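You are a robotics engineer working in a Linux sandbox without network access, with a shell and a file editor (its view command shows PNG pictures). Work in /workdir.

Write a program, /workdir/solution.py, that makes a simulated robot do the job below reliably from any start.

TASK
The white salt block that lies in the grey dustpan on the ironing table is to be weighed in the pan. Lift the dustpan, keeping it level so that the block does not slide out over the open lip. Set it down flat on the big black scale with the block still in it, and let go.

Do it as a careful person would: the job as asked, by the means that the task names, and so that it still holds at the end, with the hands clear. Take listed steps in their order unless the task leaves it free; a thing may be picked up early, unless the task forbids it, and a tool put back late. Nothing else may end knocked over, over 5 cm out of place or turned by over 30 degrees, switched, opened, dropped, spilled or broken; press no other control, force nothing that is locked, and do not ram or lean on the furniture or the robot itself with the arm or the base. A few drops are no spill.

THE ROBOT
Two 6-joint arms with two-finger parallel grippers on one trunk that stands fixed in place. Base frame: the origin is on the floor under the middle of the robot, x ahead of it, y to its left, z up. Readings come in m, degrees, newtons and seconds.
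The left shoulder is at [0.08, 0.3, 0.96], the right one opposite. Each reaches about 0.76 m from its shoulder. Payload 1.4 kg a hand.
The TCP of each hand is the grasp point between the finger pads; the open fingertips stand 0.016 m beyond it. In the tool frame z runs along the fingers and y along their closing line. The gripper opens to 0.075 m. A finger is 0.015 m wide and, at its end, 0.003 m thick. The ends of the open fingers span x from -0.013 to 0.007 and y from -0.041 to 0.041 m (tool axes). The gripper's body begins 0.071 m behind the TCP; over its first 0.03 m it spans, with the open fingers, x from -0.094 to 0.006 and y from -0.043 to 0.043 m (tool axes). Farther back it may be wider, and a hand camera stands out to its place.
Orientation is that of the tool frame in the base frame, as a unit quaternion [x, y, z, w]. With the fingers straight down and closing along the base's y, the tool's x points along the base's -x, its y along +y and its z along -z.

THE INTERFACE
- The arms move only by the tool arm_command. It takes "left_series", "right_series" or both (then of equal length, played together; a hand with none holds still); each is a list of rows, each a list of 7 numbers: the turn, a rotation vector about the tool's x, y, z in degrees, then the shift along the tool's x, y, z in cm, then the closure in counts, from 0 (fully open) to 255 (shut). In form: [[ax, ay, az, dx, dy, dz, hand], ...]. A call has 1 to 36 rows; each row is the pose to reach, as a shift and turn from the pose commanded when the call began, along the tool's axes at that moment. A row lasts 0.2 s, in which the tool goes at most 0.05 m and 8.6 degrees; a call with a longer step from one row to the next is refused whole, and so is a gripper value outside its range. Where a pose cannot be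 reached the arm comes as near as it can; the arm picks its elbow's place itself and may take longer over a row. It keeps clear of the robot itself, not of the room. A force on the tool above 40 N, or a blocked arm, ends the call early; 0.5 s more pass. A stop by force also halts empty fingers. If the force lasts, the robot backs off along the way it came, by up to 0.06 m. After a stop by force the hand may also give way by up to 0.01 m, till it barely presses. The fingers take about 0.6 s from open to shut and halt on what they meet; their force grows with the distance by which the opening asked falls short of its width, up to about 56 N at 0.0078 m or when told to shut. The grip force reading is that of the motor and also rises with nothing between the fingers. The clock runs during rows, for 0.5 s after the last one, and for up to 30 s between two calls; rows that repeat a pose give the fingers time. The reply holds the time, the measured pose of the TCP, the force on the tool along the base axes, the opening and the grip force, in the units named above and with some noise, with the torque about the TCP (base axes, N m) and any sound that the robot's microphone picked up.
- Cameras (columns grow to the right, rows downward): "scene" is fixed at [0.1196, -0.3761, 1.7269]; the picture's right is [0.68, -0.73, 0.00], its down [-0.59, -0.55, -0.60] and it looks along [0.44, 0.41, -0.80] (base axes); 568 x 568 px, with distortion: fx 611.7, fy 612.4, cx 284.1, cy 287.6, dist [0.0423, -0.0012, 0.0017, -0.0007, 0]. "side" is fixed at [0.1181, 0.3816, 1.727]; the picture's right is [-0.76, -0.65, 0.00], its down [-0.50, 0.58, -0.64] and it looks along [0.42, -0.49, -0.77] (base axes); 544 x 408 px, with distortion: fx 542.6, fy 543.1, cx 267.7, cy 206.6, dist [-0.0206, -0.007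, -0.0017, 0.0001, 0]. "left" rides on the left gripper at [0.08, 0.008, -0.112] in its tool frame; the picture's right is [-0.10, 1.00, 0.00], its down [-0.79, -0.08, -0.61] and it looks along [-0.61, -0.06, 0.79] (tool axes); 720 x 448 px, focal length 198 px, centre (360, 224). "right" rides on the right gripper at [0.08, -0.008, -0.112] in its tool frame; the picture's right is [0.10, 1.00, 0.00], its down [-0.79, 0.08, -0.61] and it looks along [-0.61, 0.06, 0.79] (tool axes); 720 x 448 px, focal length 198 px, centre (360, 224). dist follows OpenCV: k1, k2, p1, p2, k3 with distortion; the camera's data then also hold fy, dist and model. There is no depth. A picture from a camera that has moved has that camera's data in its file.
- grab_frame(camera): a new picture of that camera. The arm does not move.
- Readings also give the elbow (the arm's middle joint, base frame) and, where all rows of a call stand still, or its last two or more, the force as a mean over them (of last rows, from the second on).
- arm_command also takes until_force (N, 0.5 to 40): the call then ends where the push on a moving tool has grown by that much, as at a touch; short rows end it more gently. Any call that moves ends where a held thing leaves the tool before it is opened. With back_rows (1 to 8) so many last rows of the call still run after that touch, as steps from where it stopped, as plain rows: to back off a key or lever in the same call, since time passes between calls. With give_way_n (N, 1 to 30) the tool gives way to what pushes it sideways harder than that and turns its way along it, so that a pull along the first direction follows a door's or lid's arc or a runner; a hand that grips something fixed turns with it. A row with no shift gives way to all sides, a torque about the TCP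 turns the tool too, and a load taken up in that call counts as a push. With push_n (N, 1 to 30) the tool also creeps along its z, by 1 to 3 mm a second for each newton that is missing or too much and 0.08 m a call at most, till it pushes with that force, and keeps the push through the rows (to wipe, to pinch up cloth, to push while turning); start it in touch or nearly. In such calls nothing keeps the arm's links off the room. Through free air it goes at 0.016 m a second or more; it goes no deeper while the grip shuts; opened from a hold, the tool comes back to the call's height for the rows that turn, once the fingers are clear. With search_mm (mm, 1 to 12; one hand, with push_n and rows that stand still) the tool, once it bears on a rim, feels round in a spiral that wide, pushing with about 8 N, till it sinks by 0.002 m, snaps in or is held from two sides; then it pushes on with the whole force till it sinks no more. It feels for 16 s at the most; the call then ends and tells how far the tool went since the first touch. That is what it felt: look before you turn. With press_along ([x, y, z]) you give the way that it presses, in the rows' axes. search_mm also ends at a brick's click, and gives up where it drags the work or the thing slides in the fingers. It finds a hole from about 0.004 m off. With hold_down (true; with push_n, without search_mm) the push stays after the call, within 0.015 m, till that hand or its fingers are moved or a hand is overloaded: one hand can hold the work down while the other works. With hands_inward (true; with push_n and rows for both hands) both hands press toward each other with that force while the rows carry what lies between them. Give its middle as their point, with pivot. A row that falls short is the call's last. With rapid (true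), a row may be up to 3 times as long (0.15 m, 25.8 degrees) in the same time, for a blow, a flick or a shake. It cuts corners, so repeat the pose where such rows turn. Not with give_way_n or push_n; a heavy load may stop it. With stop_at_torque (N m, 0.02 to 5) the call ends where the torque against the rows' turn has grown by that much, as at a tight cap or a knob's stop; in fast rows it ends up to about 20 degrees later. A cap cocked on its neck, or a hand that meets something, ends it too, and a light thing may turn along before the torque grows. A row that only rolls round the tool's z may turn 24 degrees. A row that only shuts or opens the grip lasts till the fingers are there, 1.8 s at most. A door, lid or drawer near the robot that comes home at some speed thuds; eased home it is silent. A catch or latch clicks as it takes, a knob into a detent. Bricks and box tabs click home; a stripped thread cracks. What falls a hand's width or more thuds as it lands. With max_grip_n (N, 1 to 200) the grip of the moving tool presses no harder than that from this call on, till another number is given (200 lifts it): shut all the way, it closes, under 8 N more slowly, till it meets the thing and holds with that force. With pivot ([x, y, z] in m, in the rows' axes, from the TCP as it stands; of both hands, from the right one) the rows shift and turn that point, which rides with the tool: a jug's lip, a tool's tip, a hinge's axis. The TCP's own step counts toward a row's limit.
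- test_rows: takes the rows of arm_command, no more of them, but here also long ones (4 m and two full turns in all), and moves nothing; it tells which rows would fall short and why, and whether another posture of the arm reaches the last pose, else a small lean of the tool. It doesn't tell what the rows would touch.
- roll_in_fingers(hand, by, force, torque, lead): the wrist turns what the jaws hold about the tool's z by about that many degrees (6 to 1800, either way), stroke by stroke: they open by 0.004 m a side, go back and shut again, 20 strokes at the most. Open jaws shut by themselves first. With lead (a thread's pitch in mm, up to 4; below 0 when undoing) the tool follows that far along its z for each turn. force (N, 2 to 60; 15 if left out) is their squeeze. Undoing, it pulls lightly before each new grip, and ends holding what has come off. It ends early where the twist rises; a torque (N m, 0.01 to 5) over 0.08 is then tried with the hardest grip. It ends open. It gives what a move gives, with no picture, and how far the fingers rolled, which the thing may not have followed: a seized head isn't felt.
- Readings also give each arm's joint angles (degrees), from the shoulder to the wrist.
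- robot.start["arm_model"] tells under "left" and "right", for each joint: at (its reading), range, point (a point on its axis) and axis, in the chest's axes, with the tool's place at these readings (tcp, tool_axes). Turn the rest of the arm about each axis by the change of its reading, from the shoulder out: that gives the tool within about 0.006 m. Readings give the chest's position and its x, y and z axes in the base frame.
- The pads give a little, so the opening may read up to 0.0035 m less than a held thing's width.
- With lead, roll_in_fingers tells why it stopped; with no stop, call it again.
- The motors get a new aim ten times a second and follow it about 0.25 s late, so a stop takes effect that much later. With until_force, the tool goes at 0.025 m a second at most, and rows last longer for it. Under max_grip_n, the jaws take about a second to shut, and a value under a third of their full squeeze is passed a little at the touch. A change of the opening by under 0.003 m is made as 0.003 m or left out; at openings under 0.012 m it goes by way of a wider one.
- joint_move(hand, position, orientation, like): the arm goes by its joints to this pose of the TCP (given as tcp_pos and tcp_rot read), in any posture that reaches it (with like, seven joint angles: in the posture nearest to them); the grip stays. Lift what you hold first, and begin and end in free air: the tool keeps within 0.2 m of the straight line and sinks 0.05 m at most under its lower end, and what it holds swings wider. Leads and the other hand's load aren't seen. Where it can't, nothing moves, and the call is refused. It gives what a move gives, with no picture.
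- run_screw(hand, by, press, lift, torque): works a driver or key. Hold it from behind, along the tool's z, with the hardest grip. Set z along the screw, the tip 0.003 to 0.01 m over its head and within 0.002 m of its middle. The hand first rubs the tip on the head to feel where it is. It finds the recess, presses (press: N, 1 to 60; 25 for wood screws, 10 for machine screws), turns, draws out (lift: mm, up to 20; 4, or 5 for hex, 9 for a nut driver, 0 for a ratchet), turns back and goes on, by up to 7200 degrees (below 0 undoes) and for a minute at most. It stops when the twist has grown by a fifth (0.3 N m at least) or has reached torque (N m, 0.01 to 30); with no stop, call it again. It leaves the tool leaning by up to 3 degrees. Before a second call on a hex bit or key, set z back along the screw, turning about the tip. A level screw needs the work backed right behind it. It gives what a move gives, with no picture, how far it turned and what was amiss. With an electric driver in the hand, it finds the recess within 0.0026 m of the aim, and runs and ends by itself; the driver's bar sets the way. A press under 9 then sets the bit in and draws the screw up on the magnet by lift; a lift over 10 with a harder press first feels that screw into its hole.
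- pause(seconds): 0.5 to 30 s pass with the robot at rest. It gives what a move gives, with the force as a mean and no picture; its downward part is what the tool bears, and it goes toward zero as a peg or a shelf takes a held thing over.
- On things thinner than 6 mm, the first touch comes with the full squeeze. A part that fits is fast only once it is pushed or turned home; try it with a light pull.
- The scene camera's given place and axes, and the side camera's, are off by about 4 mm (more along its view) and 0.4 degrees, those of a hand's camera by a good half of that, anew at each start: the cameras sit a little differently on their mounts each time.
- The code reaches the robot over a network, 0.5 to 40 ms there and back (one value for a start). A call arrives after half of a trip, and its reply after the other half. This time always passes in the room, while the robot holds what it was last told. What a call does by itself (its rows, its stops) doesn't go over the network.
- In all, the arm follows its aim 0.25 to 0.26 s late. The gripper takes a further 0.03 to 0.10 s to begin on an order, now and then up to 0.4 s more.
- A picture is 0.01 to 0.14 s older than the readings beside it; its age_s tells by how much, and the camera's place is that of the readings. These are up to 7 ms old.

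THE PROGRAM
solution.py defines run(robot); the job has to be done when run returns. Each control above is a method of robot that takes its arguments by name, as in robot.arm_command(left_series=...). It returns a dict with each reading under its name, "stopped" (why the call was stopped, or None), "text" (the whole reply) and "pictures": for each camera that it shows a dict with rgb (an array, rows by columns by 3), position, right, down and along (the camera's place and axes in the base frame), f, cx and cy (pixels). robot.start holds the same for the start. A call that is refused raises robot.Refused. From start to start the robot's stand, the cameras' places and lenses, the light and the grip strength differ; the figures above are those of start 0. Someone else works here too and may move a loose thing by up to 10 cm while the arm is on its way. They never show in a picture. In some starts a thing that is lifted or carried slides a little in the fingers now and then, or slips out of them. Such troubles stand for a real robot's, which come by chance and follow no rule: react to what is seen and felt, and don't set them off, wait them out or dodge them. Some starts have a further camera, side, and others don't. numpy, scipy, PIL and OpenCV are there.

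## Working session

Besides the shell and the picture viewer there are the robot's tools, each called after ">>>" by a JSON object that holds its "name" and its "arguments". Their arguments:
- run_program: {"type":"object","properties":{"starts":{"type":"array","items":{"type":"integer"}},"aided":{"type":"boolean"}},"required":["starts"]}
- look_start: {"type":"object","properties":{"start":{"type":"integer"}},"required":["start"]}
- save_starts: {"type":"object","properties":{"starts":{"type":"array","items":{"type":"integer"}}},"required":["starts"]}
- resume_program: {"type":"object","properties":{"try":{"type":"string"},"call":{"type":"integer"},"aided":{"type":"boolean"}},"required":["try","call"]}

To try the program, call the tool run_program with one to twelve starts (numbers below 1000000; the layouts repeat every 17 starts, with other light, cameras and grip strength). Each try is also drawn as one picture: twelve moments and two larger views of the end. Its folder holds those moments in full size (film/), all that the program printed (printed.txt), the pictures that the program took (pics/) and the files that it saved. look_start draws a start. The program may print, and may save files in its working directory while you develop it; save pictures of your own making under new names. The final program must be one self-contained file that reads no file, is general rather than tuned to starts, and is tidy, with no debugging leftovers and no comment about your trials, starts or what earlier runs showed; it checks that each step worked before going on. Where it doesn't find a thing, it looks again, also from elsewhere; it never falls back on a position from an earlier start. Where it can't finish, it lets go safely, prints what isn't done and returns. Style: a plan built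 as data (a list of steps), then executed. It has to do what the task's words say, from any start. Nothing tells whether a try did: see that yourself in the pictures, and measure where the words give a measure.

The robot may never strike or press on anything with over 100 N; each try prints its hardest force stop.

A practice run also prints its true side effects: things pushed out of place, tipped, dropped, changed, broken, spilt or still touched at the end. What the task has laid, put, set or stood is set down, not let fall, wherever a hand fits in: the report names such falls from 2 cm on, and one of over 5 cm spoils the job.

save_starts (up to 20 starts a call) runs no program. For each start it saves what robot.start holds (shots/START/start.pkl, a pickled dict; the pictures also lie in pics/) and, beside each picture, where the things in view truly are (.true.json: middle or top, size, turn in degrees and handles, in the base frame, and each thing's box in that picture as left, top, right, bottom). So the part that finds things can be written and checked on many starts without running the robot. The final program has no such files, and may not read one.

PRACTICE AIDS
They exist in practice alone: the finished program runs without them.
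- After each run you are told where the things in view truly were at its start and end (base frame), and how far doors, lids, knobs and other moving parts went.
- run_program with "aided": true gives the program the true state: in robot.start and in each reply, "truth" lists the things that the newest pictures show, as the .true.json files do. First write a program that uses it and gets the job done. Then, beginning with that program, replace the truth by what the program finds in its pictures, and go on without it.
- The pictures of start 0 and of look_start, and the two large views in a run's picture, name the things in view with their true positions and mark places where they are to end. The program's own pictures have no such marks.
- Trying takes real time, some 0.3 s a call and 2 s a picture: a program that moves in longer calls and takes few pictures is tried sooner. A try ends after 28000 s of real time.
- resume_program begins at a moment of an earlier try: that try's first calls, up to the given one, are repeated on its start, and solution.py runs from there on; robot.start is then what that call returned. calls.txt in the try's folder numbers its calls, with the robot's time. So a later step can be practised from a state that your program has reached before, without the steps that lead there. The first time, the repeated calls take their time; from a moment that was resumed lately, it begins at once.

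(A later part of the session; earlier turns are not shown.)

>>> {"name": "run_program", "arguments": {"starts": [0,10,2,5], "aided": true}}

```text
start 0: the program ran to its end; ended at 118 s after 112 calls; force stops 0; side effects: none; picture: runs/008_start0/film.png
truly, at the start (base frame, m): dustpan middle [0.522, -0.17, 0.918], turned 0.0 degrees; bathroom scale pan top [0.552, 0.17, 0.91], turned 90.0 degrees; clothes peg jaw middle [0.545, 0.455, 0.889], turned to -0.0 degrees (shut 0.0, open 17.0); salt block middle [0.56, -0.17, 0.912], turned 90.0 degrees; bathroom scale middle [0.57, 0.17, 0.898], turned 90.0 degrees; clothes peg middle [0.564, 0.449, 0.889], turned -92.0 degrees; clothes peg jaw middle [0.572, 0.452, 0.889], turned to -0.0 degrees (shut 0.0, open 17.0); clothes peg middle [0.593, 0.442, 0.889], turned -91.0 degrees; clothes peg jaw middle [0.601, 0.445, 0.889], turned to -0.0 degrees (shut 0.0, open 17.0); clothes peg jaw middle [0.545, 0.539, 0.889], turned to -0.0 degrees (shut 0.0, open 17.0); clothes peg middle [0.62, 0.439, 0.889], turned -87.0 degrees; clothes peg middle [0.564, 0.533, 0.889], turned -93.0 degrees; peg box middle [0.608, 0.48, 0.9], turned -90.0 degrees; clothes peg jaw middle [0.628, 0.443, 0.889], turned to -0.0 degrees (shut 0.0, open 17.0); clothes peg jaw middle [0.573, 0.536, 0.889], turned to -0.0 degrees (shut 0.0, open 17.0); clothes peg middle [0.592, 0.53, 0.889], turned -92.0 degrees
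truly, at the end (base frame, m): dustpan middle [0.493, 0.167, 0.942], turned 6.0 degrees; bathroom scale pan top [0.552, 0.17, 0.91], turned 90.0 degrees; clothes peg jaw middle [0.545, 0.455, 0.889], turned to -0.0 degrees (shut 0.0, open 17.0); clothes peg jaw middle [0.545, 0.539, 0.889], turned to -0.0 degrees (shut 0.0, open 17.0); clothes peg middle [0.564, 0.449, 0.889], turned -92.0 degrees; clothes peg jaw middle [0.572, 0.452, 0.889], turned to -0.0 degrees (shut 0.0, open 17.0); clothes peg middle [0.564, 0.533, 0.889], turned -93.0 degrees; powder scale tare button middle [0.502, 0.675, 0.899], slid to -0.0 (shut 0.0, open 0.002); clothes peg jaw middle [0.573, 0.536, 0.889], turned to -0.0 degrees (shut 0.0, open 17.0); clothes peg middle [0.593, 0.442, 0.889], turned -91.0 degrees; clothes peg jaw middle [0.601, 0.445, 0.889], turned to -0.0 degrees (shut 0.0, open 17.0); clothes peg middle [0.592, 0.53, 0.889], turned -92.0 degrees; peg box middle [0.608, 0.48, 0.9], turned -90.0 degrees; clothes peg jaw middle [0.601, 0.533, 0.889], turned to -0.0 degrees (shut 0.0, open 17.0); salt block middle [0.538, 0.176, 0.936], turned 93.0 degrees; clothes peg middle [0.62, 0.439, 0.889], turned -87.0 degrees
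truly, parts that move: clothes peg jaw turns from 0 (shut) to 17 (open) degrees: -0 at the start, -0 to -0 on the way, -0 at the end; clothes peg jaw turns from 0 (shut) to 17 (open) degrees: -0 at the start, -0 to -0 on the way, -0 at the end; clothes peg jaw turns from 0 (shut) to 17 (open) degrees: -0 at the start, -0 to -0 on the way, -0 at the end; clothes peg jaw turns from 0 (shut) to 17 (open) degrees: -0 at the start, -0 to -0 on the way, -0 at the end; clothes peg jaw turns from 0 (shut) to 17 (open) degrees: -0 at the start, -0 to -0 on the way, -0 at the end; clothes peg jaw turns from 0 (shut) to 17 (open) degrees: -0 at the start, -0 to -0 on the way, -0 at the end; powder scale tare button slides from 0 (shut) to 2 (open) mm: -0 at the start, -0 to -0 on the way, -0 at the end; clothes peg jaw turns from 0 (shut) to 17 (open) degrees: -0 at the start, -0 to -0 on the way, -0 at the end
g55 F[ 2  1 -9] | [ 516 -128  921] y0.0 t1 z[0.886, 0.957] P72 P71 P69 S83 S71
 85.2 #68 watch_l pan [ 463 -133  912][-0.1 -0.3 -0.7] hold [-0.7  1.  -0.2  0.3 -1.5  0.1] trim [ 0.2 -0.7 -0.3  0.1  0.6 -0.1] w21.7 g56 F[ 4  3 -9] | [ 513 -129  941] y0.0 t1 z[0.905, 0.977] P70 P73 P71 S83 S70
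 86.7 #72 watch_l pan [ 464 -132  915][-0.1 -0.8 -0.4] hold [-0.9  1.1 -0.   0.3 -1.5  0.2] trim [ 0.3 -0.7 -0.6 -0.2  0.7 -0. ] w21.7 g56 F[  1   0 -10] | [ 513 -129  945] y0.0 t1 z[0.908, 0.982] P70 P72 P71 S82 S71
 89.0 #76 watch_l pan [462 -81 930][ 1.2 -2.7  0.4] hold [-1.   1.  -0.2  0.2 -1.5  0.1] trim [ 0.2  0.3 -0.6 -0.3  0.7  0.4] w21.7 g55 F[-6 -5 -7] | [510 -77 962] y1.0 t3 z[0.921, 1.003] P73 P69 P76 S80 S65
 91.2 #80 watch_l pan [458 -30 918][1.9 1.7 0.8] hold [ 1.1  1.6  4.6  0.1 -4.6 -0.5] trim [ 0.3  0.7 -0.8  0.5  0.4  0.5] w21.7 g56 F[-4 -5 -6] | [509 -26 946] y2.0 t1 z[0.909, 0.983] P68 P71 P76 S78 S66
 92.6 #84 watch_l pan [458 -27 917][ 2.1 -0.3  0.2] hold [ 0.4  1.2  4.3  0.1 -5.7 -0.1] trim [ 0.3  0.2  0.2 -0.7  1.   0.2] w21.7 g56 F[ 6  5 -4] | [507 -22 947] y2.0 t1 z[0.913, 0.981] P75 P70 P77 S78 S65
 94.8 #88 watch_l pan [455  24 919][ 3.1 -2.   0. ] hold [ 0.   1.2  4.1  0.1 -5.8  0.1] trim [ 0.1  0.4 -0.2 -0.2  0.8  0.4] w21.7 g56 F[-2 -4 -7] | [502  30 951] y3.0 t2 z[0.911, 0.99] P73 P69 P76 S75 S68
 97.0 #92 watch_l pan [453  73 917][ 4.1 -1.7 -0.2] hold [ 0.1  0.8  4.   0.  -5.8 -0. ] trim [ 0.2  0.6 -0.6  0.2  0.8  0.8] w21.7 g56 F[ -5 -11  -8] | [501  80 949] y4.0 t2 z[0.91, 0.988] P78 P71 P77 S73 S68
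 99.2 #96 watch_l pan [450 122 919][ 4.4 -1.4  0.4] hold [ 0.3  1.   4.2  0.1 -5.8  0.1] trim [ 0.2  0.9 -0.8  0.2  0.9  0.5] w21.7 g56 F[-4 -7 -8] | [498 130 950] y4.0 t2 z[0.913, 0.987] P76 P72 P75 S76 S69
101.0 #100 watch_l pan [449 160 916][ 4.9 -1.9 -0.2] hold [-0.1  1.   4.4 -0.  -5.8  0. ] trim [ 0.1  0.9 -0.9  0.4  1.   0.5] w21.7 g56 F[ -4 -10  -8] | [495 167 950] y5.0 t2 z[0.912, 0.987] P76 P72 P67 S66 S73
105.9 #105 watch_l pan [446 161 910][ 4.9 -0.3 -0.3] hold [ 0.2  1.1  4.3  0.1 -5.9 -0. ] trim [0. 0. 0. 0. 0. 0.] w21.7 g55 F[3 7 4] | [493 168 942] y5.0 t0 z[0.909, 0.975] P68 P73 P73 S69 S75
118.4 #112 survey pan [445 159 912][ 5.5  0.2 -0.4] scale [569 166 905][-0.1  0.   0. ] | [493 167 942] y6.0 t0 z[0.91, 0.974] | [570 170 898] y90.0 t0 z[0.886, 0.91] | blk [538 176 936] y93.0 t0 z[0.914, 0.959] P78 P79 S71 S74
Done: the pan lies flat on the scale with the block in it, and the hands are clear.
cpu 34 time 118 calls 112

start 10: the program ran to its end; ended at 490 s after 165 calls; force stops 0; side effects: salt block tipped; dustpan was dropped, not set down; dustpan doesn't lie flat; dustpan was let fall 25 cm into its place; picture: runs/008_start10/film.png
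truly, at the start (base frame, m): dustpan middle [0.472, -0.22, 0.918], turned 0.0 degrees; bathroom scale pan top [0.502, 0.12, 0.91], turned 90.0 degrees; clothes peg middle [0.486, 0.401, 0.889], turned -89.0 degrees; salt block middle [0.51, -0.22, 0.912], turned 90.0 degrees; clothes peg jaw middle [0.495, 0.405, 0.889], turned to -0.0 degrees (shut 0.0, open 17.0); clothes peg middle [0.514, 0.399, 0.889], turned -92.0 degrees; clothes peg jaw middle [0.522, 0.402, 0.889], turned to -0.0 degrees (shut 0.0, open 17.0); clothes peg middle [0.543, 0.392, 0.889], turned -91.0 degrees; clothes peg middle [0.487, 0.485, 0.889], turned -88.0 degrees; clothes peg jaw middle [0.551, 0.395, 0.889], turned to -0.0 degrees (shut 0.0, open 17.0); clothes peg jaw middle [0.495, 0.489, 0.889], turned to -0.0 degrees (shut 0.0, open 17.0); bathroom scale middle [0.52, 0.12, 0.898], turned 90.0 degrees; clothes peg middle [0.57, 0.389, 0.889], turned -87.0 degrees; clothes peg middle [0.514, 0.483, 0.889], turned -93.0 degrees; peg box middle [0.558, 0.43, 0.9], turned -90.0 degrees; clothes peg jaw middle [0.523, 0.486, 0.889], turned to -0.0 degrees (shut 0.0, open 17.0)
truly, at the end (base frame, m): dustpan middle [0.569, -0.081, 0.939], turned 5.0 degrees; bathroom scale pan top [0.502, 0.123, 0.91], turned 89.0 degrees; clothes peg middle [0.486, 0.401, 0.889], turned -89.0 degrees; clothes peg middle [0.487, 0.485, 0.889], turned -88.0 degrees; clothes peg jaw middle [0.495, 0.405, 0.889], turned to -0.0 degrees (shut 0.0, open 17.0); clothes peg jaw middle [0.495, 0.489, 0.889], turned to -0.0 degrees (shut 0.0, open 17.0); powder scale tare button middle [0.452, 0.625, 0.899], slid to -0.0 (shut 0.0, open 0.002); clothes peg middle [0.514, 0.399, 0.889], turned -92.0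 degrees; clothes peg middle [0.514, 0.483, 0.889], turned -93.0 degrees; clothes peg jaw middle [0.522, 0.402, 0.889], turned to -0.0 degrees (shut 0.0, open 17.0); clothes peg jaw middle [0.523, 0.486, 0.889], turned to -0.0 degrees (shut 0.0, open 17.0); clothes peg middle [0.542, 0.48, 0.889], turned -92.0 degrees; clothes peg middle [0.543, 0.392, 0.889], turned -91.0 degrees; clothes peg jaw middle [0.551, 0.483, 0.889], turned to -0.0 degrees (shut 0.0, open 17.0); clothes peg jaw middle [0.551, 0.395, 0.889], turned to -0.0 degrees (shut 0.0, open 17.0); salt block middle [0.492, -0.129, 0.913], turned 103.0 degrees
truly, parts that move: clothes peg jaw turns from 0 (shut) to 17 (open) degrees: -0 at the start, -0 to -0 on the way, -0 at the end; clothes peg jaw turns from 0 (shut) to 17 (open) degrees: -0 at the start, -0 to -0 on the way, -0 at the end; clothes peg jaw turns from 0 (shut) to 17 (open) degrees: -0 at the start, -0 to -0 on the way, -0 at the end; clothes peg jaw turns from 0 (shut) to 17 (open) degrees: -0 at the start, -0 to -0 on the way, -0 at the end; clothes peg jaw turns from 0 (shut) to 17 (open) degrees: -0 at the start, -0 to -0 on the way, -0 at the end; powder scale tare button slides from 0 (shut) to 2 (open) mm: -0 at the start, -0 to -0 on the way, -0 at the end; clothes peg jaw turns from 0 (shut) to 17 (open) degrees: -0 at the start, -0 to -0 on the way, -0 at the end; clothes peg jaw turns from 0 (shut) to 17 (open) degrees: -0 at the start, -0 to -0 on the way, -0 at the end
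P32 P37 P29
Could not find the pan, the block and the scale: the pan is not to be seen.
   !! call 103 stopped in row 36 (right hand): the arm was blocked; the commanded pose is now the measured one ["right joints allow a turn about the tool's z of: [100.0, -140.0]", 'stops so far: 12', 'stopped in row 36 (right hand): the arm was blocked; the commanded pose is now the measured one']
While backing off: stopped in row 36 (right hand): the arm was blocked; the commanded pose is now the measured one.
   !! call 104 stopped in row 7 (right hand): the arm was blocked; the commanded pose is now the measured one ["right joints allow a turn about the tool's z of: [100.0, -130.0]", 'stops so far: 13', 'stopped in row 7 (right hand): the arm was blocked; the commanded pose is now the measured one']
While backing off: stopped in row 7 (right hand): the arm was blocked; the commanded pose is now the measured one.
   !! call 105 stopped in row 4 (right hand): the arm was blocked; the commanded pose is now the measured one ["right joints allow a turn about the tool's z of: [100.0, -130.0]", 'stops so far: 14', 'stopped in row 4 (right hand): the arm was blocked; the commanded pose is now the measured one']
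While backing off: stopped in row 4 (right hand): the arm was blocked; the commanded pose is now the measured one.
384.4 #127 survey pan [622 165 980][ 0.7  0.  -0. ] scale [524 127 906][1.7 0.  0. ] | [ 222 -445  950] y-48.0 t13 z[0.88, 1.02] | [520 123 898] y89.0 t0 z[0.886, 0.91] | blk [ 497 -126  913] y95.0 t90 z[0.886, 0.941] P22 P17 P27 P31 P37 P25 P52 S91 P47 P21 P8 P28 P22 P37 P26 P42 P60
390.3 #132 sight_h toG [-48.9  -4.5 108.3   0.5  -1.9  -0.3] off [0. 0. 0. 0. 0. 0.] trim [0. 0. 0. 0. 0. 0.] F[-5  2 -3] P16 P7 P27 P30 P43 P51
Could not bring a hand over the handle: the hand camera does not show the pan where it was.
471.6 #157 survey pan [611 -57 991][14.5 -0.   0. ] scale [511 163 906][-1.1  0.   0. ] | [ 219 -446  950] y-48.0 t12 z[0.88, 1.02] | [520 123 898] y89.0 t0 z[0.886, 0.91] | blk [ 497 -126  913] y95.0 t90 z[0.886, 0.941] P19 P20 P35 P40 P35 P27 P49 P47 P19 P20 P36 P40 P37 P26 P43 P58 S58
477.8 #162 sight_h toG [-57.6  -1.5 117.3  -1.2  -2.2   0.3] off [-5.6 12.  -4.3  1.9 -6.7 -5. ] trim [0. 0. 0. 0. 0. 0.] F[ -4  -4 -10] P14 P11 P23 P26 P35 P49
Could not bring a hand over the handle: the hand camera does not show the pan where it was.
Not done: the pan with the block in it has not been seen lying flat on the scale.
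cpu 198 time 490 calls 165

start 2: the program ran to its end; ended at 68 s after 71 calls; force stops 0; side effects: none; picture: runs/008_start2/film.png
truly, at the start (base frame, m): dustpan middle [0.472, -0.17, 0.918], turned 0.0 degrees; bathroom scale pan top [0.502, 0.17, 0.91], turned 90.0 degrees; clothes peg jaw middle [0.495, 0.455, 0.889], turned to -0.0 degrees (shut 0.0, open 17.0); salt block middle [0.51, -0.17, 0.912], turned 90.0 degrees; bathroom scale middle [0.52, 0.17, 0.898], turned 90.0 degrees; clothes peg middle [0.514, 0.449, 0.889], turned -92.0 degrees; clothes peg jaw middle [0.522, 0.452, 0.889], turned to -0.0 degrees (shut 0.0, open 17.0); clothes peg middle [0.543, 0.442, 0.889], turned -91.0 degrees; clothes peg jaw middle [0.551, 0.445, 0.889], turned to -0.0 degrees (shut 0.0, open 17.0); clothes peg middle [0.57, 0.439, 0.889], turned -87.0 degrees; clothes peg jaw middle [0.578, 0.443, 0.889], turned to -0.0 degrees (shut 0.0, open 17.0); peg box middle [0.558, 0.48, 0.9], turned -90.0 degrees; clothes peg middle [0.514, 0.533, 0.889], turned -93.0 degrees; clothes peg jaw middle [0.523, 0.536, 0.889], turned to -0.0 degrees (shut 0.0, open 17.0); clothes peg middle [0.598, 0.447, 0.889], turned -90.0 degrees; clothes peg middle [0.542, 0.53, 0.889], turned -92.0 degrees
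truly, at the end (base frame, m): dustpan middle [0.439, 0.171, 0.942], turned 0.0 degrees; clothes peg jaw middle [0.495, 0.455, 0.889], turned to -0.0 degrees (shut 0.0, open 17.0); clothes peg jaw middle [0.495, 0.539, 0.889], turned to -0.0 degrees (shut 0.0, open 17.0); clothes peg middle [0.514, 0.449, 0.889], turned -92.0 degrees; clothes peg jaw middle [0.522, 0.452, 0.889], turned to -0.0 degrees (shut 0.0, open 17.0); clothes peg middle [0.514, 0.533, 0.889], turned -93.0 degrees; clothes peg jaw middle [0.523, 0.536, 0.889], turned to -0.0 degrees (shut 0.0, open 17.0); clothes peg middle [0.543, 0.442, 0.889], turned -91.0 degrees; clothes peg middle [0.542, 0.53, 0.889], turned -92.0 degrees; clothes peg jaw middle [0.551, 0.445, 0.889], turned to -0.0 degrees (shut 0.0, open 17.0); peg box middle [0.558, 0.48, 0.9], turned -90.0 degrees; clothes peg jaw middle [0.551, 0.533, 0.889], turned to -0.0 degrees (shut 0.0, open 17.0); clothes peg middle [0.57, 0.439, 0.889], turned -87.0 degrees; salt block middle [0.477, 0.171, 0.936], turned 90.0 degrees; clothes peg jaw middle [0.578, 0.443, 0.889], turned to -0.0 degrees (shut 0.0, open 17.0); clothes peg middle [0.57, 0.529, 0.889], turned -87.0 degrees
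truly, parts that move: clothes peg jaw turns from 0 (shut) to 17 (open) degrees: -0 at the start, -0 to -0 on the way, -0 at the end; clothes peg jaw turns from 0 (shut) to 17 (open) degrees: -0 at the start, -0 to -0 on the way, -0 at the end; clothes peg jaw turns from 0 (shut) to 17 (open) degrees: -0 at the start, -0 to -0 on the way, -0 at the end; clothes peg jaw turns from 0 (shut) to 17 (open) degrees: -0 at the start, -0 to -0 on the way, -0 at the end; clothes peg jaw turns from 0 (shut) to 17 (open) degrees: -0 at the start, -0 to -0 on the way, -0 at the end; clothes peg jaw turns from 0 (shut) to 17 (open) degrees: -0 at the start, -0 to -0 on the way, -0 at the end; clothes peg jaw turns from 0 (shut) to 17 (open) degrees: -0 at the start, -0 to -0 on the way, -0 at the end; clothes peg jaw turns from 0 (shut) to 17 (open) degrees: -0 at the start, -0 to -0 on the way, -0 at the end
5 g59 F[-1  1  1] | [ 472 -170  918] y0.0 t0 z[0.886, 0.95] P74 P74 P71 S74 S87
 32.7 #27 watch_l pan [ 422 -175  894][ 0.1 -0.1 -0.2] hold [-0.3  0.7 -0.7  0.1  0.6 -0.1] trim [ 0.2 -0.5  0.  -0.1  0.3 -0. ] w21.5 g60 F[ 2  2 -7] | [ 470 -171  921] y0.0 t0 z[0.889, 0.953] P74 P69 P71 S74 S87
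 35.1 #31 watch_l pan [ 421 -177  924][ 0.3 -0.4  0.2] hold [-0.3  0.4 -0.8  0.   0.3 -0. ] trim [ 0.1 -0.7 -0.2 -0.4  0.3 -0. ] w21.5 g59 F[  2  -1 -12] | [ 469 -171  950] y0.0 t1 z[0.916, 0.985] P75 P70 P69 S74 S86
 37.3 #35 watch_l pan [ 417 -127  933][ 0.9 -2.4  0.7] hold [-0.3  0.8 -0.7  0.2  0.3  0.1] trim [ 0.2  0.  -0.6  0.1  0.7  0.2] w21.5 g60 F[-2 -4 -8] | [ 464 -122  961] y1.0 t3 z[0.921, 1.001] P74 P78 P70 S73 S78
 39.5 #39 watch_l pan [414 -75 933][ 1.1 -2.1  0.4] hold [-0.4  0.4 -0.8  0.1  0.3  0. ] trim [ 0.2  0.3 -0.5  0.1  1.   0.3] w21.5 g59 F[ 1 -1 -7] | [460 -70 961] y1.0 t3 z[0.922, 1.001] P76 P78 P69 S61 S73
 41.7 #43 watch_l pan [408 -24 930][ 1.2 -2.1  0.1] hold [-0.4  0.7 -0.9  0.1  0.2 -0. ] trim [ 0.1  0.6 -0.7  0.2  0.9  0.4] w21.5 g60 F[-3 -9 -8] | [455 -19 958] y1.0 t2 z[0.918, 0.997] P77 P77 P68 S61 S71
 44.0 #47 watch_l pan [406  27 927][ 1.  -1.8  0.2] hold [-0.5  0.6 -0.6  0.1  0.3 -0. ] trim [ 0.2  0.5 -0.5  0.3  1.1  0.3] w21.5 g60 F[-2 -8 -8] | [453  32 954] y1.0 t2 z[0.916, 0.993] P78 P76 P70 S60 S68
 46.2 #51 watch_l pan [402  78 929][ 0.7 -2.   0.3] hold [-0.7  0.6 -0.8  0.   0.3 -0.1] trim [ 0.3  0.5 -0.4  0.2  1.2  0.3] w21.5 g60 F[-2 -6 -8] | [450  83 956] y1.0 t2 z[0.918, 0.994] P79 P77 P71 S54 S72
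 48.6 #55 watch_l pan [397 129 930][ 0.2 -1.7  0.3] hold [-0.9  0.6 -1.1  0.1  0.5 -0.1] trim [0.2 0.4 0.  0.  1.1 0.2] w21.5 g59 F[ -4 -14 -10] | [445 135 957] y0.0 t2 z[0.919, 0.995] P78 P78 P71 S50 S68
 50.5 #59 watch_l pan [394 164 929][ 0.  -1.6 -0.1] hold [-1.1  0.4 -1.1  0.1  0.4 -0.1] trim [ 0.1  0.4  0.5 -0.4  1.1  0. ] w21.5 g59 F[ -4 -14 -10] | [441 170 957] y0.0 t2 z[0.919, 0.994] P80 P70 P70 S51 S72
 55.3 #64 watch_l pan [392 167 914][-0.3 -0.1  0.2] hold [-1.2  0.5 -1.1 -0.1  0.7  0. ] trim [0. 0. 0. 0. 0. 0.] w21.5 g60 F[1 9 4] | [439 171 942] y0.0 t0 z[0.91, 0.974] P76 P58 P69 S58 S69
 68.1 #71 survey pan [392 167 915][-0.1  0.1  0.3] scale [517 165 915][-0.1  0.   0. ] | [439 171 942] y0.0 t0 z[0.91, 0.974] | [520 170 898] y90.0 t0 z[0.886, 0.91] | blk [477 171 936] y90.0 t0 z[0.913, 0.959] P59 P71 S59 S79
Done: the pan lies flat on the scale with the block in it, and the hands are clear.
cpu 16 time 68 calls 71

start 5: the program ran to its end; ended at 78 s after 71 calls; force stops 0; side effects: none; picture: runs/008_start5/film.png
truly, at the start (base frame, m): dustpan middle [0.472, -0.17, 0.918], turned 0.0 degrees; bathroom scale pan top [0.502, 0.17, 0.91], turned 90.0 degrees; clothes peg middle [0.486, 0.451, 0.889], turned -89.0 degrees; salt block middle [0.51, -0.17, 0.912], turned 90.0 degrees; clothes peg jaw middle [0.495, 0.455, 0.889], turned to -0.0 degrees (shut 0.0, open 17.0); bathroom scale middle [0.52, 0.17, 0.898], turned 90.0 degrees; clothes peg middle [0.514, 0.449, 0.889], turned -92.0 degrees; clothes peg jaw middle [0.522, 0.452, 0.889], turned to -0.0 degrees (shut 0.0, open 17.0); clothes peg middle [0.543, 0.442, 0.889], turned -91.0 degrees; clothes peg jaw middle [0.551, 0.445, 0.889], turned to -0.0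 degrees (shut 0.0, open 17.0); clothes peg middle [0.57, 0.439, 0.889], turned -87.0 degrees; clothes peg jaw middle [0.578, 0.443, 0.889], turned to -0.0 degrees (shut 0.0, open 17.0); peg box middle [0.558, 0.48, 0.9], turned -90.0 degrees; clothes peg middle [0.598, 0.447, 0.889], turned -90.0 degrees; clothes peg jaw middle [0.606, 0.451, 0.889], turned to -0.0 degrees (shut 0.0, open 17.0); clothes peg middle [0.57, 0.529, 0.889], turned -87.0 degrees
truly, at the end (base frame, m): dustpan middle [0.44, 0.169, 0.942], turned 3.0 degrees; bathroom scale pan top [0.502, 0.17, 0.91], turned 90.0 degrees; clothes peg middle [0.486, 0.451, 0.889], turned -89.0 degrees; clothes peg jaw middle [0.495, 0.455, 0.889], turned to -0.0 degrees (shut 0.0, open 17.0); clothes peg middle [0.514, 0.449, 0.889], turned -92.0 degrees; clothes peg jaw middle [0.522, 0.452, 0.889], turned to -0.0 degrees (shut 0.0, open 17.0); clothes peg middle [0.543, 0.442, 0.889], turned -91.0 degrees; clothes peg jaw middle [0.551, 0.445, 0.889], turned to -0.0 degrees (shut 0.0, open 17.0); peg box middle [0.558, 0.48, 0.9], turned -90.0 degrees; clothes peg middle [0.57, 0.439, 0.889], turned -87.0 degrees; salt block middle [0.477, 0.171, 0.936], turned 93.0 degrees; clothes peg jaw middle [0.578, 0.443, 0.889], turned to -0.0 degrees (shut 0.0, open 17.0); clothes peg middle [0.57, 0.529, 0.889], turned -87.0 degrees; clothes peg jaw middle [0.579, 0.533, 0.889], turned to -0.0 degrees (shut 0.0, open 17.0); clothes peg middle [0.598, 0.447, 0.889], turned -90.0 degrees; clothes peg jaw middle [0.606, 0.451, 0.889], turned to -0.0 degrees (shut 0.0, open 17.0)
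truly, parts that move: clothes peg jaw turns from 0 (shut) to 17 (open) degrees: -0 at the start, -0 to -0 on the way, -0 at the end; clothes peg jaw turns from 0 (shut) to 17 (open) degrees: -0 at the start, -0 to -0 on the way, -0 at the end; clothes peg jaw turns from 0 (shut) to 17 (open) degrees: -0 at the start, -0 to -0 on the way, -0 at the end; clothes peg jaw turns from 0 (shut) to 17 (open) degrees: -0 at the start, -0 to -0 on the way, -0 at the end; clothes peg jaw turns from 0 (shut) to 17 (open) degrees: -0 at the start, -0 to -0 on the way, -0 at the end; clothes peg jaw turns from 0 (shut) to 17 (open) degrees: -0 at the start, -0 to -0 on the way, -0 at the end; clothes peg jaw turns from 0 (shut) to 17 (open) degrees: -0 at the start, -0 to -0 on the way, -0 at the end; clothes peg jaw turns from 0 (shut) to 17 (open) degrees: -0 at the start, -0 to -0 on the way, -0 at the end
86, 0.95] P69 P81 P79 S66 S62
 35.1 #27 watch_l pan [ 422 -175  888][-0.  -0.3 -0.4] hold [ 0.9 -0.1 -2.6 -0.2  0.9  0.1] trim [ 0.1 -0.3 -0.1 -0.3  0.3 -0. ] w21.4 g56 F[-1 -1 -9] | [ 468 -171  921] y0.0 t0 z[0.888, 0.953] P67 P80 P75 S65 S62
 37.3 #31 watch_l pan [ 420 -175  913][-0. -1. -0.] hold [ 0.9  0.  -2.4 -0.1  0.5  0.2] trim [ 0.1 -0.3 -0.8  0.2  0.3 -0.1] w21.4 g56 F[  1   0 -10] | [ 465 -172  945] y0.0 t1 z[0.911, 0.98] P68 P71 P79 S66 S62
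 39.5 #35 watch_l pan [ 417 -126  926][ 0.4 -2.1  0.7] hold [ 0.5  0.4 -2.7 -0.   0.7  0. ] trim [ 0.4  0.4 -0.9  0.2  0.7  0.3] w21.4 g55 F[-2 -4 -8] | [ 461 -126  959] y1.0 t2 z[0.92, 0.998] P65 P77 P81 S62 S63
 41.7 #39 watch_l pan [414 -76 924][ 0.6 -1.5  0.2] hold [ 1.1  0.1 -2.7  0.1  0.7  0. ] trim [ 0.3  0.4 -0.3 -0.4  0.8  0.2] w21.4 g56 F[-3 -6 -9] | [458 -74 957] y1.0 t2 z[0.919, 0.994] P69 P78 P83 S63 S46
 44.0 #43 watch_l pan [410 -26 921][ 0.7 -1.7  0.4] hold [ 1.   0.  -2.5  0.1  0.7  0. ] trim [ 0.3  0.5 -0.4 -0.3  0.9  0.2] w21.4 g55 F[-2 -2 -8] | [454 -24 954] y1.0 t2 z[0.916, 0.993] P72 P74 P83 S63 S43
 46.2 #47 watch_l pan [405  27 919][ 1.  -1.9  0.2] hold [ 0.8  0.  -2.2  0.1  0.6  0. ] trim [ 0.3  0.7 -0.8  0.1  1.   0.3] w21.4 g56 F[-2 -7 -8] | [449  27 953] y1.0 t2 z[0.915, 0.992] P74 P69 P83 S61 S43 S61 S49
 49.9 #51 watch_l pan [401  78 920][ 0.9 -1.9  0.3] hold [ 0.6  0.3 -2.4  0.1  0.5  0.1] trim [ 0.2  0.7 -0.8  0.2  1.   0.2] w21.4 g55 F[-2 -6 -8] | [445  78 954] y1.0 t2 z[0.915, 0.992] P77 P67 P84 S60 S42 S60 S52
 53.4 #55 watch_l pan [401 128 924][ 0.5 -2.   0.5] hold [ 0.5  0.2 -2.6 -0.   0.9  0.1] trim [ 0.3  0.6 -0.4 -0.1  1.1  0.2] w21.4 g56 F[ -3 -10  -9] | [443 130 954] y1.0 t2 z[0.918, 0.991] P74 P77 P85 S59 S42 S59 S49
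 56.9 #59 watch_l pan [396 170 917][ 0.4 -1.3 -0.3] hold [ 0.7  0.1 -2.6 -0.   0.6  0.1] trim [ 0.2  1.1 -1.3  0.7  1.3  0.5] w21.4 g55 F[ -2 -10  -8] | [440 172 949] y0.0 t1 z[0.913, 0.986] P78 P82 P83 S53 S44 S55 S50
 63.0 #64 watch_l pan [395 172 908][ 0.4 -1.1 -0.2] hold [ 0.6  0.1 -2.6  0.2  0.8  0. ] trim [0. 0. 0. 0. 0. 0.] w21.4 g56 F[2 8 4] | [440 174 943] y0.0 t1 z[0.908, 0.978] P69 P82 P80 S54 S52 S56 S51
 77.7 #71 survey pan [396 166 909][ 2.4 -0.5  0.5] scale [519 169 904][-0.6  0.   0. ] | [440 169 942] y3.0 t0 z[0.91, 0.974] | [520 170 898] y90.0 t0 z[0.886, 0.91] | blk [477 171 936] y93.0 t0 z[0.913, 0.959] P66 P70 S55 S52 S58 S51
Done: the pan lies flat on the scale with the block in it, and the hands are clear.
cpu 25 time 78 calls 71
```

```bash
cd /workdir; cut -c1-330 runs/008_start10/printed.txt | head -50; echo; head -24 runs/008_start0/printed.txt | cut -c1-300
```

```text
  8.2 #6 survey pan [ 431 -220  882][-0.2 -0.1 -0.2] scale [524 117 906][-0.2  0.   0. ] | [ 472 -220  918] y0.0 t0 z[0.886, 0.95] | [520 120 898] y90.0 t0 z[0.886, 0.91] | blk [ 510 -220  912] y90.0 t0 z[0.889, 0.935] P79 P84 P79 P83 S86 S82
 21.7 #11 sight_h toG [-44.7 -13.6 119.3  -2.6  28.5   1.7] off [-3.7  6.6 -2.1  4.7 -3.5 -4.6] trim [0. 0. 0. 0. 0. 0.] F[ 0 -2 -3] P73 P82 P72
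 25.8 #15 sight_h toG [-9.2 -0.  52.6  1.3  0.7  0.6] off [-5.5 10.3 -2.2  1.4 -6.1 -5. ] trim [0. 0. 0. 0. 0. 0.] F[2 0 2] P73 P84 P59 P66
 29.5 #17 sight_h toG [7.2 4.8 7.  0.6 0.6 0.5] off [-5.6 11.5 -4.4  2.7 -6.7 -5. ] trim [ 0.1  0.1  0.5 -0.5  0.5 -0.1] F[-3 -3  2] P69
 30.6 #19 sight_h toG [ 1.5  0.6 -3.8 -0.   0.1  0.1] off [-5.6 12.  -4.2  1.8 -6.9 -5.2] trim [ 0.1 -0.3  0.8 -0.8  0.4 -0.3] F[2 1 1] P70
 31.6 #21 sight_h toG [ 1.9  0.6 -0.4  0.1 -0.7 -0.1] off [-5.5 12.  -4.2  1.4 -6.7 -5.1] trim [ 0.2 -0.2  0.5 -0.   0.4 -0.2] F[ 3  2 -2] P71
 33.5 #25 watch_l pan [ 431 -219  882][-0.2 -0.3 -0.2] hold [ 0.2 -0.8 -1.2 -0.1  0.  -0.1] trim [ 0.2 -0.2  0.5 -0.   0.4 -0.2] w21.6 g51 F[2 2 0] | [ 472 -220  918] y0.0 t0 z[0.886, 0.95] P75 P74 P80 S80 S83
   !! call 26 stopped in row 16 (right hand): the arm was blocked; the commanded pose is now the measured one ["right joints allow a turn about the tool's z of: [100.0, -140.0]", 'stops so far: 1', 'stopped in row 16 (right hand): the arm was blocked; the commanded pose is now the measured one']
Could not lift the pan: stopped in row 16 (right hand): the arm was blocked; the commanded pose is now the measured one.
   !! call 27 stopped in row 20 (right hand): the arm was blocked; the commanded pose is now the measured one ["right joints allow a turn about the tool's z of: [100.0, -140.0]", 'stops so far: 2', 'stopped in row 20 (right hand): the arm was blocked; the commanded pose is now the measured one']
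While backing off: stopped in row 20 (right hand): the arm was blocked; the commanded pose is now the measured one.
   !! call 28 stopped in row 19 (right hand): the arm was blocked; the commanded pose is now the measured one ["right joints allow a turn about the tool's z of: [100.0, -140.0]", 'stops so far: 3', 'stopped in row 19 (right hand): the arm was blocked; the commanded pose is now the measured one']
While backing off: stopped in row 19 (right hand): the arm was blocked; the commanded pose is now the measured one.
   !! call 29 stopped in row 19 (right hand): the arm was blocked; the commanded pose is now the measured one ["right joints allow a turn about the tool's z of: [100.0, -140.0]", 'stops so far: 4', 'stopped in row 19 (right hand): the arm was blocked; the commanded pose is now the measured one']
While backing off: stopped in row 19 (right hand): the arm was blocked; the commanded pose is now the measured one.
   !! call 48 stopped in row 17 (right hand): the arm was blocked; the commanded pose is now the measured one ["right joints allow a turn about the tool's z of: [90.0, -150.0]", 'stops so far: 5', 'stopped in row 17 (right hand): the arm was blocked; the commanded pose is now the measured one']
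111.5 #48 survey pan [ 429 -221  881][-0.1 -0.1 -0.4] scale [525 118 907][-0.1  0.   0. ] | [ 395 -125 1062] y1.0 t43 z[0.896, 1.229] | [520 121 898] y90.0 t0 z[0.886, 0.91] | blk [456 -70 979] y108.0 t43 z[0.931, 1.028] P9 P16 P35 P27 P37 P32 P47 P45 P9 P14 P35 P25 P40 P32 P42
Could not find the pan, the block and the scale: stopped in row 17 (right hand): the arm was blocked; the commanded pose is now the measured one.
   !! call 49 stopped in row 27 (right hand): the arm was blocked; the commanded pose is now the measured one ["right joints allow a turn about the tool's z of: [100.0, -140.0]", 'stops so far: 6', 'stopped in row 27 (right hand): the arm was blocked; the commanded pose is now the measured one']
While backing off: stopped in row 27 (right hand): the arm was blocked; the commanded pose is now the measured one.
   !! call 50 stopped in row 9 (right hand): the arm was blocked; the commanded pose is now the measured one ["right joints allow a turn about the tool's z of: [100.0, -130.0]", 'stops so far: 7', 'stopped in row 9 (right hand): the arm was blocked; the commanded pose is now the measured one']
While backing off: stopped in row 9 (right hand): the arm was blocked; the commanded pose is now the measured one.
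   !! call 51 stopped in row 9 (right hand): the arm was blocked; the commanded pose is now the measured one ["right joints allow a turn about the tool's z of: [100.0, -130.0]", 'stops so far: 8', 'stopped in row 9 (right hand): the arm was blocked; the commanded pose is now the measured one']
While backing off: stopped in row 9 (right hand): the arm was blocked; the commanded pose is now the measured one.
196.2 #75 survey pan [621 167 980][ 0.3  0.  -0. ] scale [525 118 907][-0.1  0.   0. ] | [ 235 -446  956] y-45.0 t16 z[0.877, 1.035] | [520 122 898] y90.0 t0 z[0.886, 0.91] | blk [ 355 -457  925] y45.0 t15 z[0.896, 0.955] P14 P16 P34 P29 P36 P26 P52 S92 P46 P18 P5 P30 P25 P36 P23 P41 P37 P19 P7 P28 P23 P41 P23
Could not find the pan, the block and the scale: the block is not to be seen in the pan.
   !! call 76 stopped in row 36 (right hand): the arm was blocked; the commanded pose is now the measured one ["right joints allow a turn about the tool's z of: [100.0, -140.0]", 'stops so far: 9', 'stopped in row 36 (right hand): the arm was blocked; the commanded pose is now the measured one']
While backing off: stopped in row 36 (right hand): the arm was blocked; the commanded pose is now the measured one.
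   !! call 77 stopped in row 8 (right hand): the arm was blocked; the commanded pose is now the measured one ["right joints allow a turn about the tool's z of: [100.0, -130.0]", 'stops so far: 10', 'stopped in row 8 (right hand): the arm was blocked; the commanded pose is now the measured one']
While backing off: stopped in row 8 (right hand): the arm was blocked; the commanded pose is now the measured one.
   !! call 78 stopped in row 6 (right hand): the arm was blocked; the commanded pose is now the measured one ["right joints allow a turn about the tool's z of: [100.0, -130.0]", 'stops so far: 11', 'stopped in row 6 (right hand): the arm was blocked; the commanded pose is now the measured one']
While backing off: stopped in row 6 (right hand): the arm was blocked; the commanded pose is now the measured one.
288.9 #102 survey pan [ 443 -231  942][-3.2 -5.6 -0.6] scale [525 118 907][-0.1  0.   0. ] | [ 226 -449  953] y-47.0 t14 z[0.879, 1.028] | [520 123 898] y89.0 t0 z[0.886, 0.91] | blk [ 497 -127  913] y96.0 t90 z[0.886, 0.941] P19 P14 P34 P32 P37 P25 P49 P45 P20 P14 P28 P33 P37 P28 P33 P32 P21 P16 P28 P32 P37 P29
Could not find the pan, the block and the scale: the pan is not to be seen.
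   !! call 103 stopped in row 36 (right hand): the arm was blocked; the commanded pose is now the measured one ["right joints allow a turn about the tool's z of: [100.0, -140.0]", 'stops so far: 12', 'stopped in row 36 (right hand): the arm was blocked; the commanded pose is now the measured one']
While backing off: stopped in row 36 (right hand): the arm was blocked; the commanded pose is now the measured one.
   !! call 104 stopped in row 7 (right hand): the arm was blocked; the commanded pose is now the measured one ["right joints allow a turn about the tool's z of: [100.0, -130.0]", 'stops so far: 13', 'stopped in row 7 (right hand): the arm was blocked; the commanded pose is now the measured one']
While backing off: stopped in row 7 (right hand): the arm was blocked; the commanded pose is now the measured one.
   !! call 105 stopped in row 4 (right hand): the arm was blocked; the commanded pose is now the measured one ["right joints allow a turn about the tool's z of: [100.0, -130.0]", 'stops so far: 14', 'stopped in row 4 (right hand): the arm was blocked; the commanded pose is now the measured one']
While backing off: stopped in row 4 (right hand): the arm was blocked; the commanded pose is now the measured one.
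384.4 #127 survey pan [622 165 980][ 0.7  0.  -0. ] scale [524 127 906][1.7 0.  0. ] | [ 222 -445  950] y-48.0 t13 z[0.88, 1.02] | [520 123 898] y89.0 t0 z[0.886, 0.91] | blk [ 497 -126  913] y95.0 t90 z[0.886, 0.941] P22 P17 P27 P31 P37 P25 P52 S91 P47 P21 P8 P28 P22 P37 P26 P42 P60
390.3 #132 sight_h toG [-48.9  -4.5 108.3   0.5  -1.9  -0.3] off [0. 0. 0. 0. 0. 0.] trim [0. 0. 0. 0. 0. 0.] F[-5  2 -3] P16 P7 P27 P30 P43 P51
Could not bring a hand over the handle: the hand camera does not show the pan where it was.
471.6 #157 survey pan [611 -57 991][14.5 -0.   0. ] scale [511 163 906][-1.1  0.   0. ] | [ 219 -446  950] y-48.0 t12 z[0.88, 1.02] | [520 123 898] y89.0 t0 z[0.886, 0.91] | blk [ 497 -126  913] y95.0 t90 z[0.886, 0.941] P19 P20 P35 P40 P35 P27 P49 P47 P19 P20 P36 P40 P37 P26 P43 P58 S58
477.8 #162 sight_h toG [-57.6  -1.5 117.3  -1.2  -2.2   0.3] off [-5.6 12.  -4.3  1.9 -6.7 -5. ] trim [0. 0. 0. 0. 0. 0.] F[ -4  -4 -10] P14 P11 P23 P26 P35 P49
Could not bring a hand over the handle: the hand camera does not show the pan where it was.
Not done: the pan with the block in it has not been seen lying flat on the scale.
cpu 198 time 490 calls 165

  8.1 #6 survey pan [ 478 -173  883][-0.3  1.  -0.2] scale [569 166 905][-0.3  0.   0. ] | [ 522 -170  918] y0.0 t0 z[0.886, 0.95] | [570 170 898] y90.0 t0 z[0.886, 0.91] | blk [ 560 -170  912] y90.0 t0 z[0.889, 0.935] P73 P72 P73 P73 S84 S72
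 22.5 #11 sight_h toG [-48.8  -1.6 154.9  -2.   16.2   0.5] off [ 1.  -0.4 -0.1 -0.2  2.1 -0.7] trim [0. 0. 0. 0. 0. 0.] F[-3 -4 -3] P62 P71 P72
 26.0 #15 sight_h toG [-21.6  -1.   63.1   0.1   0.4  -0.3] off [ 1.2 -0.9  0.8 -0.6  2.5 -0.8] trim [0. 0. 0. 0. 0. 0.] F[5 3 2] P63 P71 P67
 28.5 #17 sight_h toG [ 0.   0.3  5.7 -0.2  0.5 -0.1] off [ 1.  -0.9  0.3  0.6  1.9 -1. ] trim [-0.2  0.3  0.5 -0.6 -0.6 -0.2] F[-1  1  1] P69
 29.4 #19 sight_h toG [-0.1  0.8  0.1 -0.  -0.1  0.1] off [ 1.1 -0.9  0.4  0.5  2.1 -0.9] trim [-0.2  0.3  0.7 -0.8 -0.5 -0.1] F[0 1 2] P66
 31.3 #23 watch_l pan [ 477 -173  882][-0.2  0.3 -0.1] hold [-0.4  0.8 -0.4  0.1  0.3  0. ] trim [-0.2  0.3  0.7 -0.8 -0.5 -0.1] w21.7 g55 F[-1  0  2] | [ 522 -170  918] y0.0 t0 z[0.886, 0.95] P73 P73 P71 S85 S72
 35.7 #27 watch_l pan [ 474 -173  886][-0.1  0.9 -0.1] hold [ 0.1  0.6 -0.7  0.1 -0.9 -0. ] trim [ 0.1 -0.6 -0.   0.2  0.2 -0.2] w21.7 g56 F[-1  0 -8] | [ 521 -171  921] y0.0 t1 z[0.886, 0.956] P70 P73 P71 S85 S71
 38.1 #31 watch_l pan [ 475 -175  913][-0.4 -0.7 -0.2] hold [ 0.3  1.1 -0.7  0.2 -1.2  0.1] trim [ 0.2 -0.8 -0.3  0.2  0.4 -0.2] w21.7 g55 F[ 0 -1 -9] | [ 521 -172  950] y0.0 t1 z[0.916, 0.984] P70 P71 P69 S84 S68
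 39.5 #35 watch_l pan [ 475 -175  916][-0.3 -0.9 -0.2] hold [ 0.1  0.9 -0.6  0.2 -1.   0. ] trim [ 0.2 -0.9 -0.5  0.   0.5 -0.3] w21.7 g56 F[ -1  -2 -12] | [ 521 -172  953] y0.0 t1 z[0.918, 0.987] P68 P71 P67 S83 S68
   !! call 36 stopped in row 6 (right hand): the held thing left the tool; the commanded pose is now the measured one ["right joints allow a turn about the tool's z of: [90.0, -140.0]", 'stopped in row 6 (right hand): the held thing left the tool; the commanded pose is now the measured one']
Could not carry the pan over the scale: stopped in row 6 (right hand): the held thing left the tool; the commanded pose is now the measured one.
 53.3 #43 survey pan [ 467 -130  889][-0.2  1.3  0.3] scale [569 166 905][-0.3  0.   0. ] | [ 515 -127  918] y0.0 t0 z[0.886, 0.95] | [570 170 898] y90.0 t0 z[0.886, 0.91] | blk [ 560 -122  912] y87.0 t0 z[0.89, 0.935] P20 P24 P44 P50 P76 P71 S84 S70
 69.3 #48 sight_h toG [-46.4  -1.  160.3   0.9  17.    0.1] off [ 0.8 -0.8 -0.4  0.1  1.8 -0.9] trim [0. 0. 0. 0. 0. 0.] F[-6 -4 -6] P63 P68 P69
 73.3 #52 sight_h toG [-24.4  -2.1  62.8   0.2   0.8  -0.2] off [ 1.  -1.5  0.1  0.7  1.9 -0.6] trim [0. 0. 0. 0. 0. 0.] F[3 2 2] P64 P71 P65
 75.8 #54 sight_h toG [-1.1  1.9  5.4  0.3  0.6  0.5] off [ 0.9 -1.8 -0.2  2.1  1.1 -0.8] trim [-0.1  0.2  0.5 -0.3 -0.1 -0.1] F[1 1 2] P68
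 76.7 #56 sight_h toG [-1.5 -0.8 -0.   0.1 -0.2  0.2] off [ 0.8 -2.   0.1  1.9  1.3 -0.7] trim [-0.2  0.4  0.4 -0.4  0.1 -0. ] F[-1  0  1] P68
 78.6 #60 watch_l pan [ 466 -130  888][0.  0.3 0.3] hold [-1.2  1.1  0.1  0.2  0.4  0. ] trim [-0.2  0.4  0.4 -0.4  0.1 -0. ] w21.7 g56 F[-2 -1  1] | [ 515 -127  918] y0.0 t0 z[0.886, 0.95] P72 P69 P70 S83 S71
 83.0 #64 watch_l pan [ 465 -130  895][0.2 1.7 0.2] hold [-0.6  1.  -0.2  0.2 -1.3 -0.2] trim [ 0.1 -0.6  0.   0.5  0.4 -0.1] w21.7 g55 F[ 2  1 -9] | [ 516 -128  921] y0.0 t1 z[0.886, 0.957] P72 P71 P69 S83 S71
 85.2 #68 watch_l pan [ 463 -133  912][-0.1 -0.3 -0.7] hold [-0.7  1.  -0.2  0.3 -1.5  0.1] trim [ 0.2 -0.7 -0.3  0.1  0.6 -0.1] w21.7 g56 F[ 4  3 -9] | [ 513 -129  941] y0.0 t1 z[0.905, 0.977] P70 P73 P71 S83 S70
 86.7 #72 watch_l pan [ 464 -132  915][-0.1 -0.8 -0.4] hold [-0.9  1.1 -0.   0.3 -1.5  0.2] trim [ 0.3 -0.7 -0.6 -0.2  0.7 -0. ] w21.7 g56 F[  1   0 -10] | [ 513 -129  945] y0.0 t1 z[0.908, 0.982] P70 P72 P71 S82 S71
 89.0 #76 watch_l pan [462 -81 930][ 1.2 -2.7  0.4] hold [-1.   1.  -0.2  0.2 -1.5  0.1] trim [ 0.2  0.3 -0.6 -0.3  0.7  0.4] w21.7 g55 F[-6 -5 -7] | [510 -77 962] y1.0 t3 z[0.921, 1.003] P73 P69 P76 S80 S65
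 91.2 #80 watch_l pan [458 -30 918][1.9 1.7 0.8] hold [ 1.1  1.6  4.6  0.1 -4.6 -0.5] trim [ 0.3  0.7 -0.8  0.5  0.4  0.5] w21.7 g56 F[-4 -5 -6] | [509 -26 946] y2.0 t1 z[0.909, 0.983] P68 P71 P76 S78 S66
 92.6 #84 watch_l pan [458 -27 917][ 2.1 -0.3  0.2] hold [ 0.4  1.2  4.3  0.1 -5.7 -0.1] trim [ 0.3  0.2  0.2 -0.7  1.   0.2] w21.7 g56 F[ 6  5 -4] | [507 -22 947] y2.0 t1 z[0.913, 0.981] P75 P70 P77 S78 S65
 94.8 #88 watch_l pan [455  24 919][ 3.1 -2.   0. ] hold [ 0.   1.2  4.1  0.1 -5.8  0.1] trim [ 0.1  0.4 -0.2 -0.2  0.8  0.4] w21.7 g56 F[-2 -4 -7] | [502  30 951] y3.0 t2 z[0.911, 0.99] P73 P69 P76 S75 S68
```

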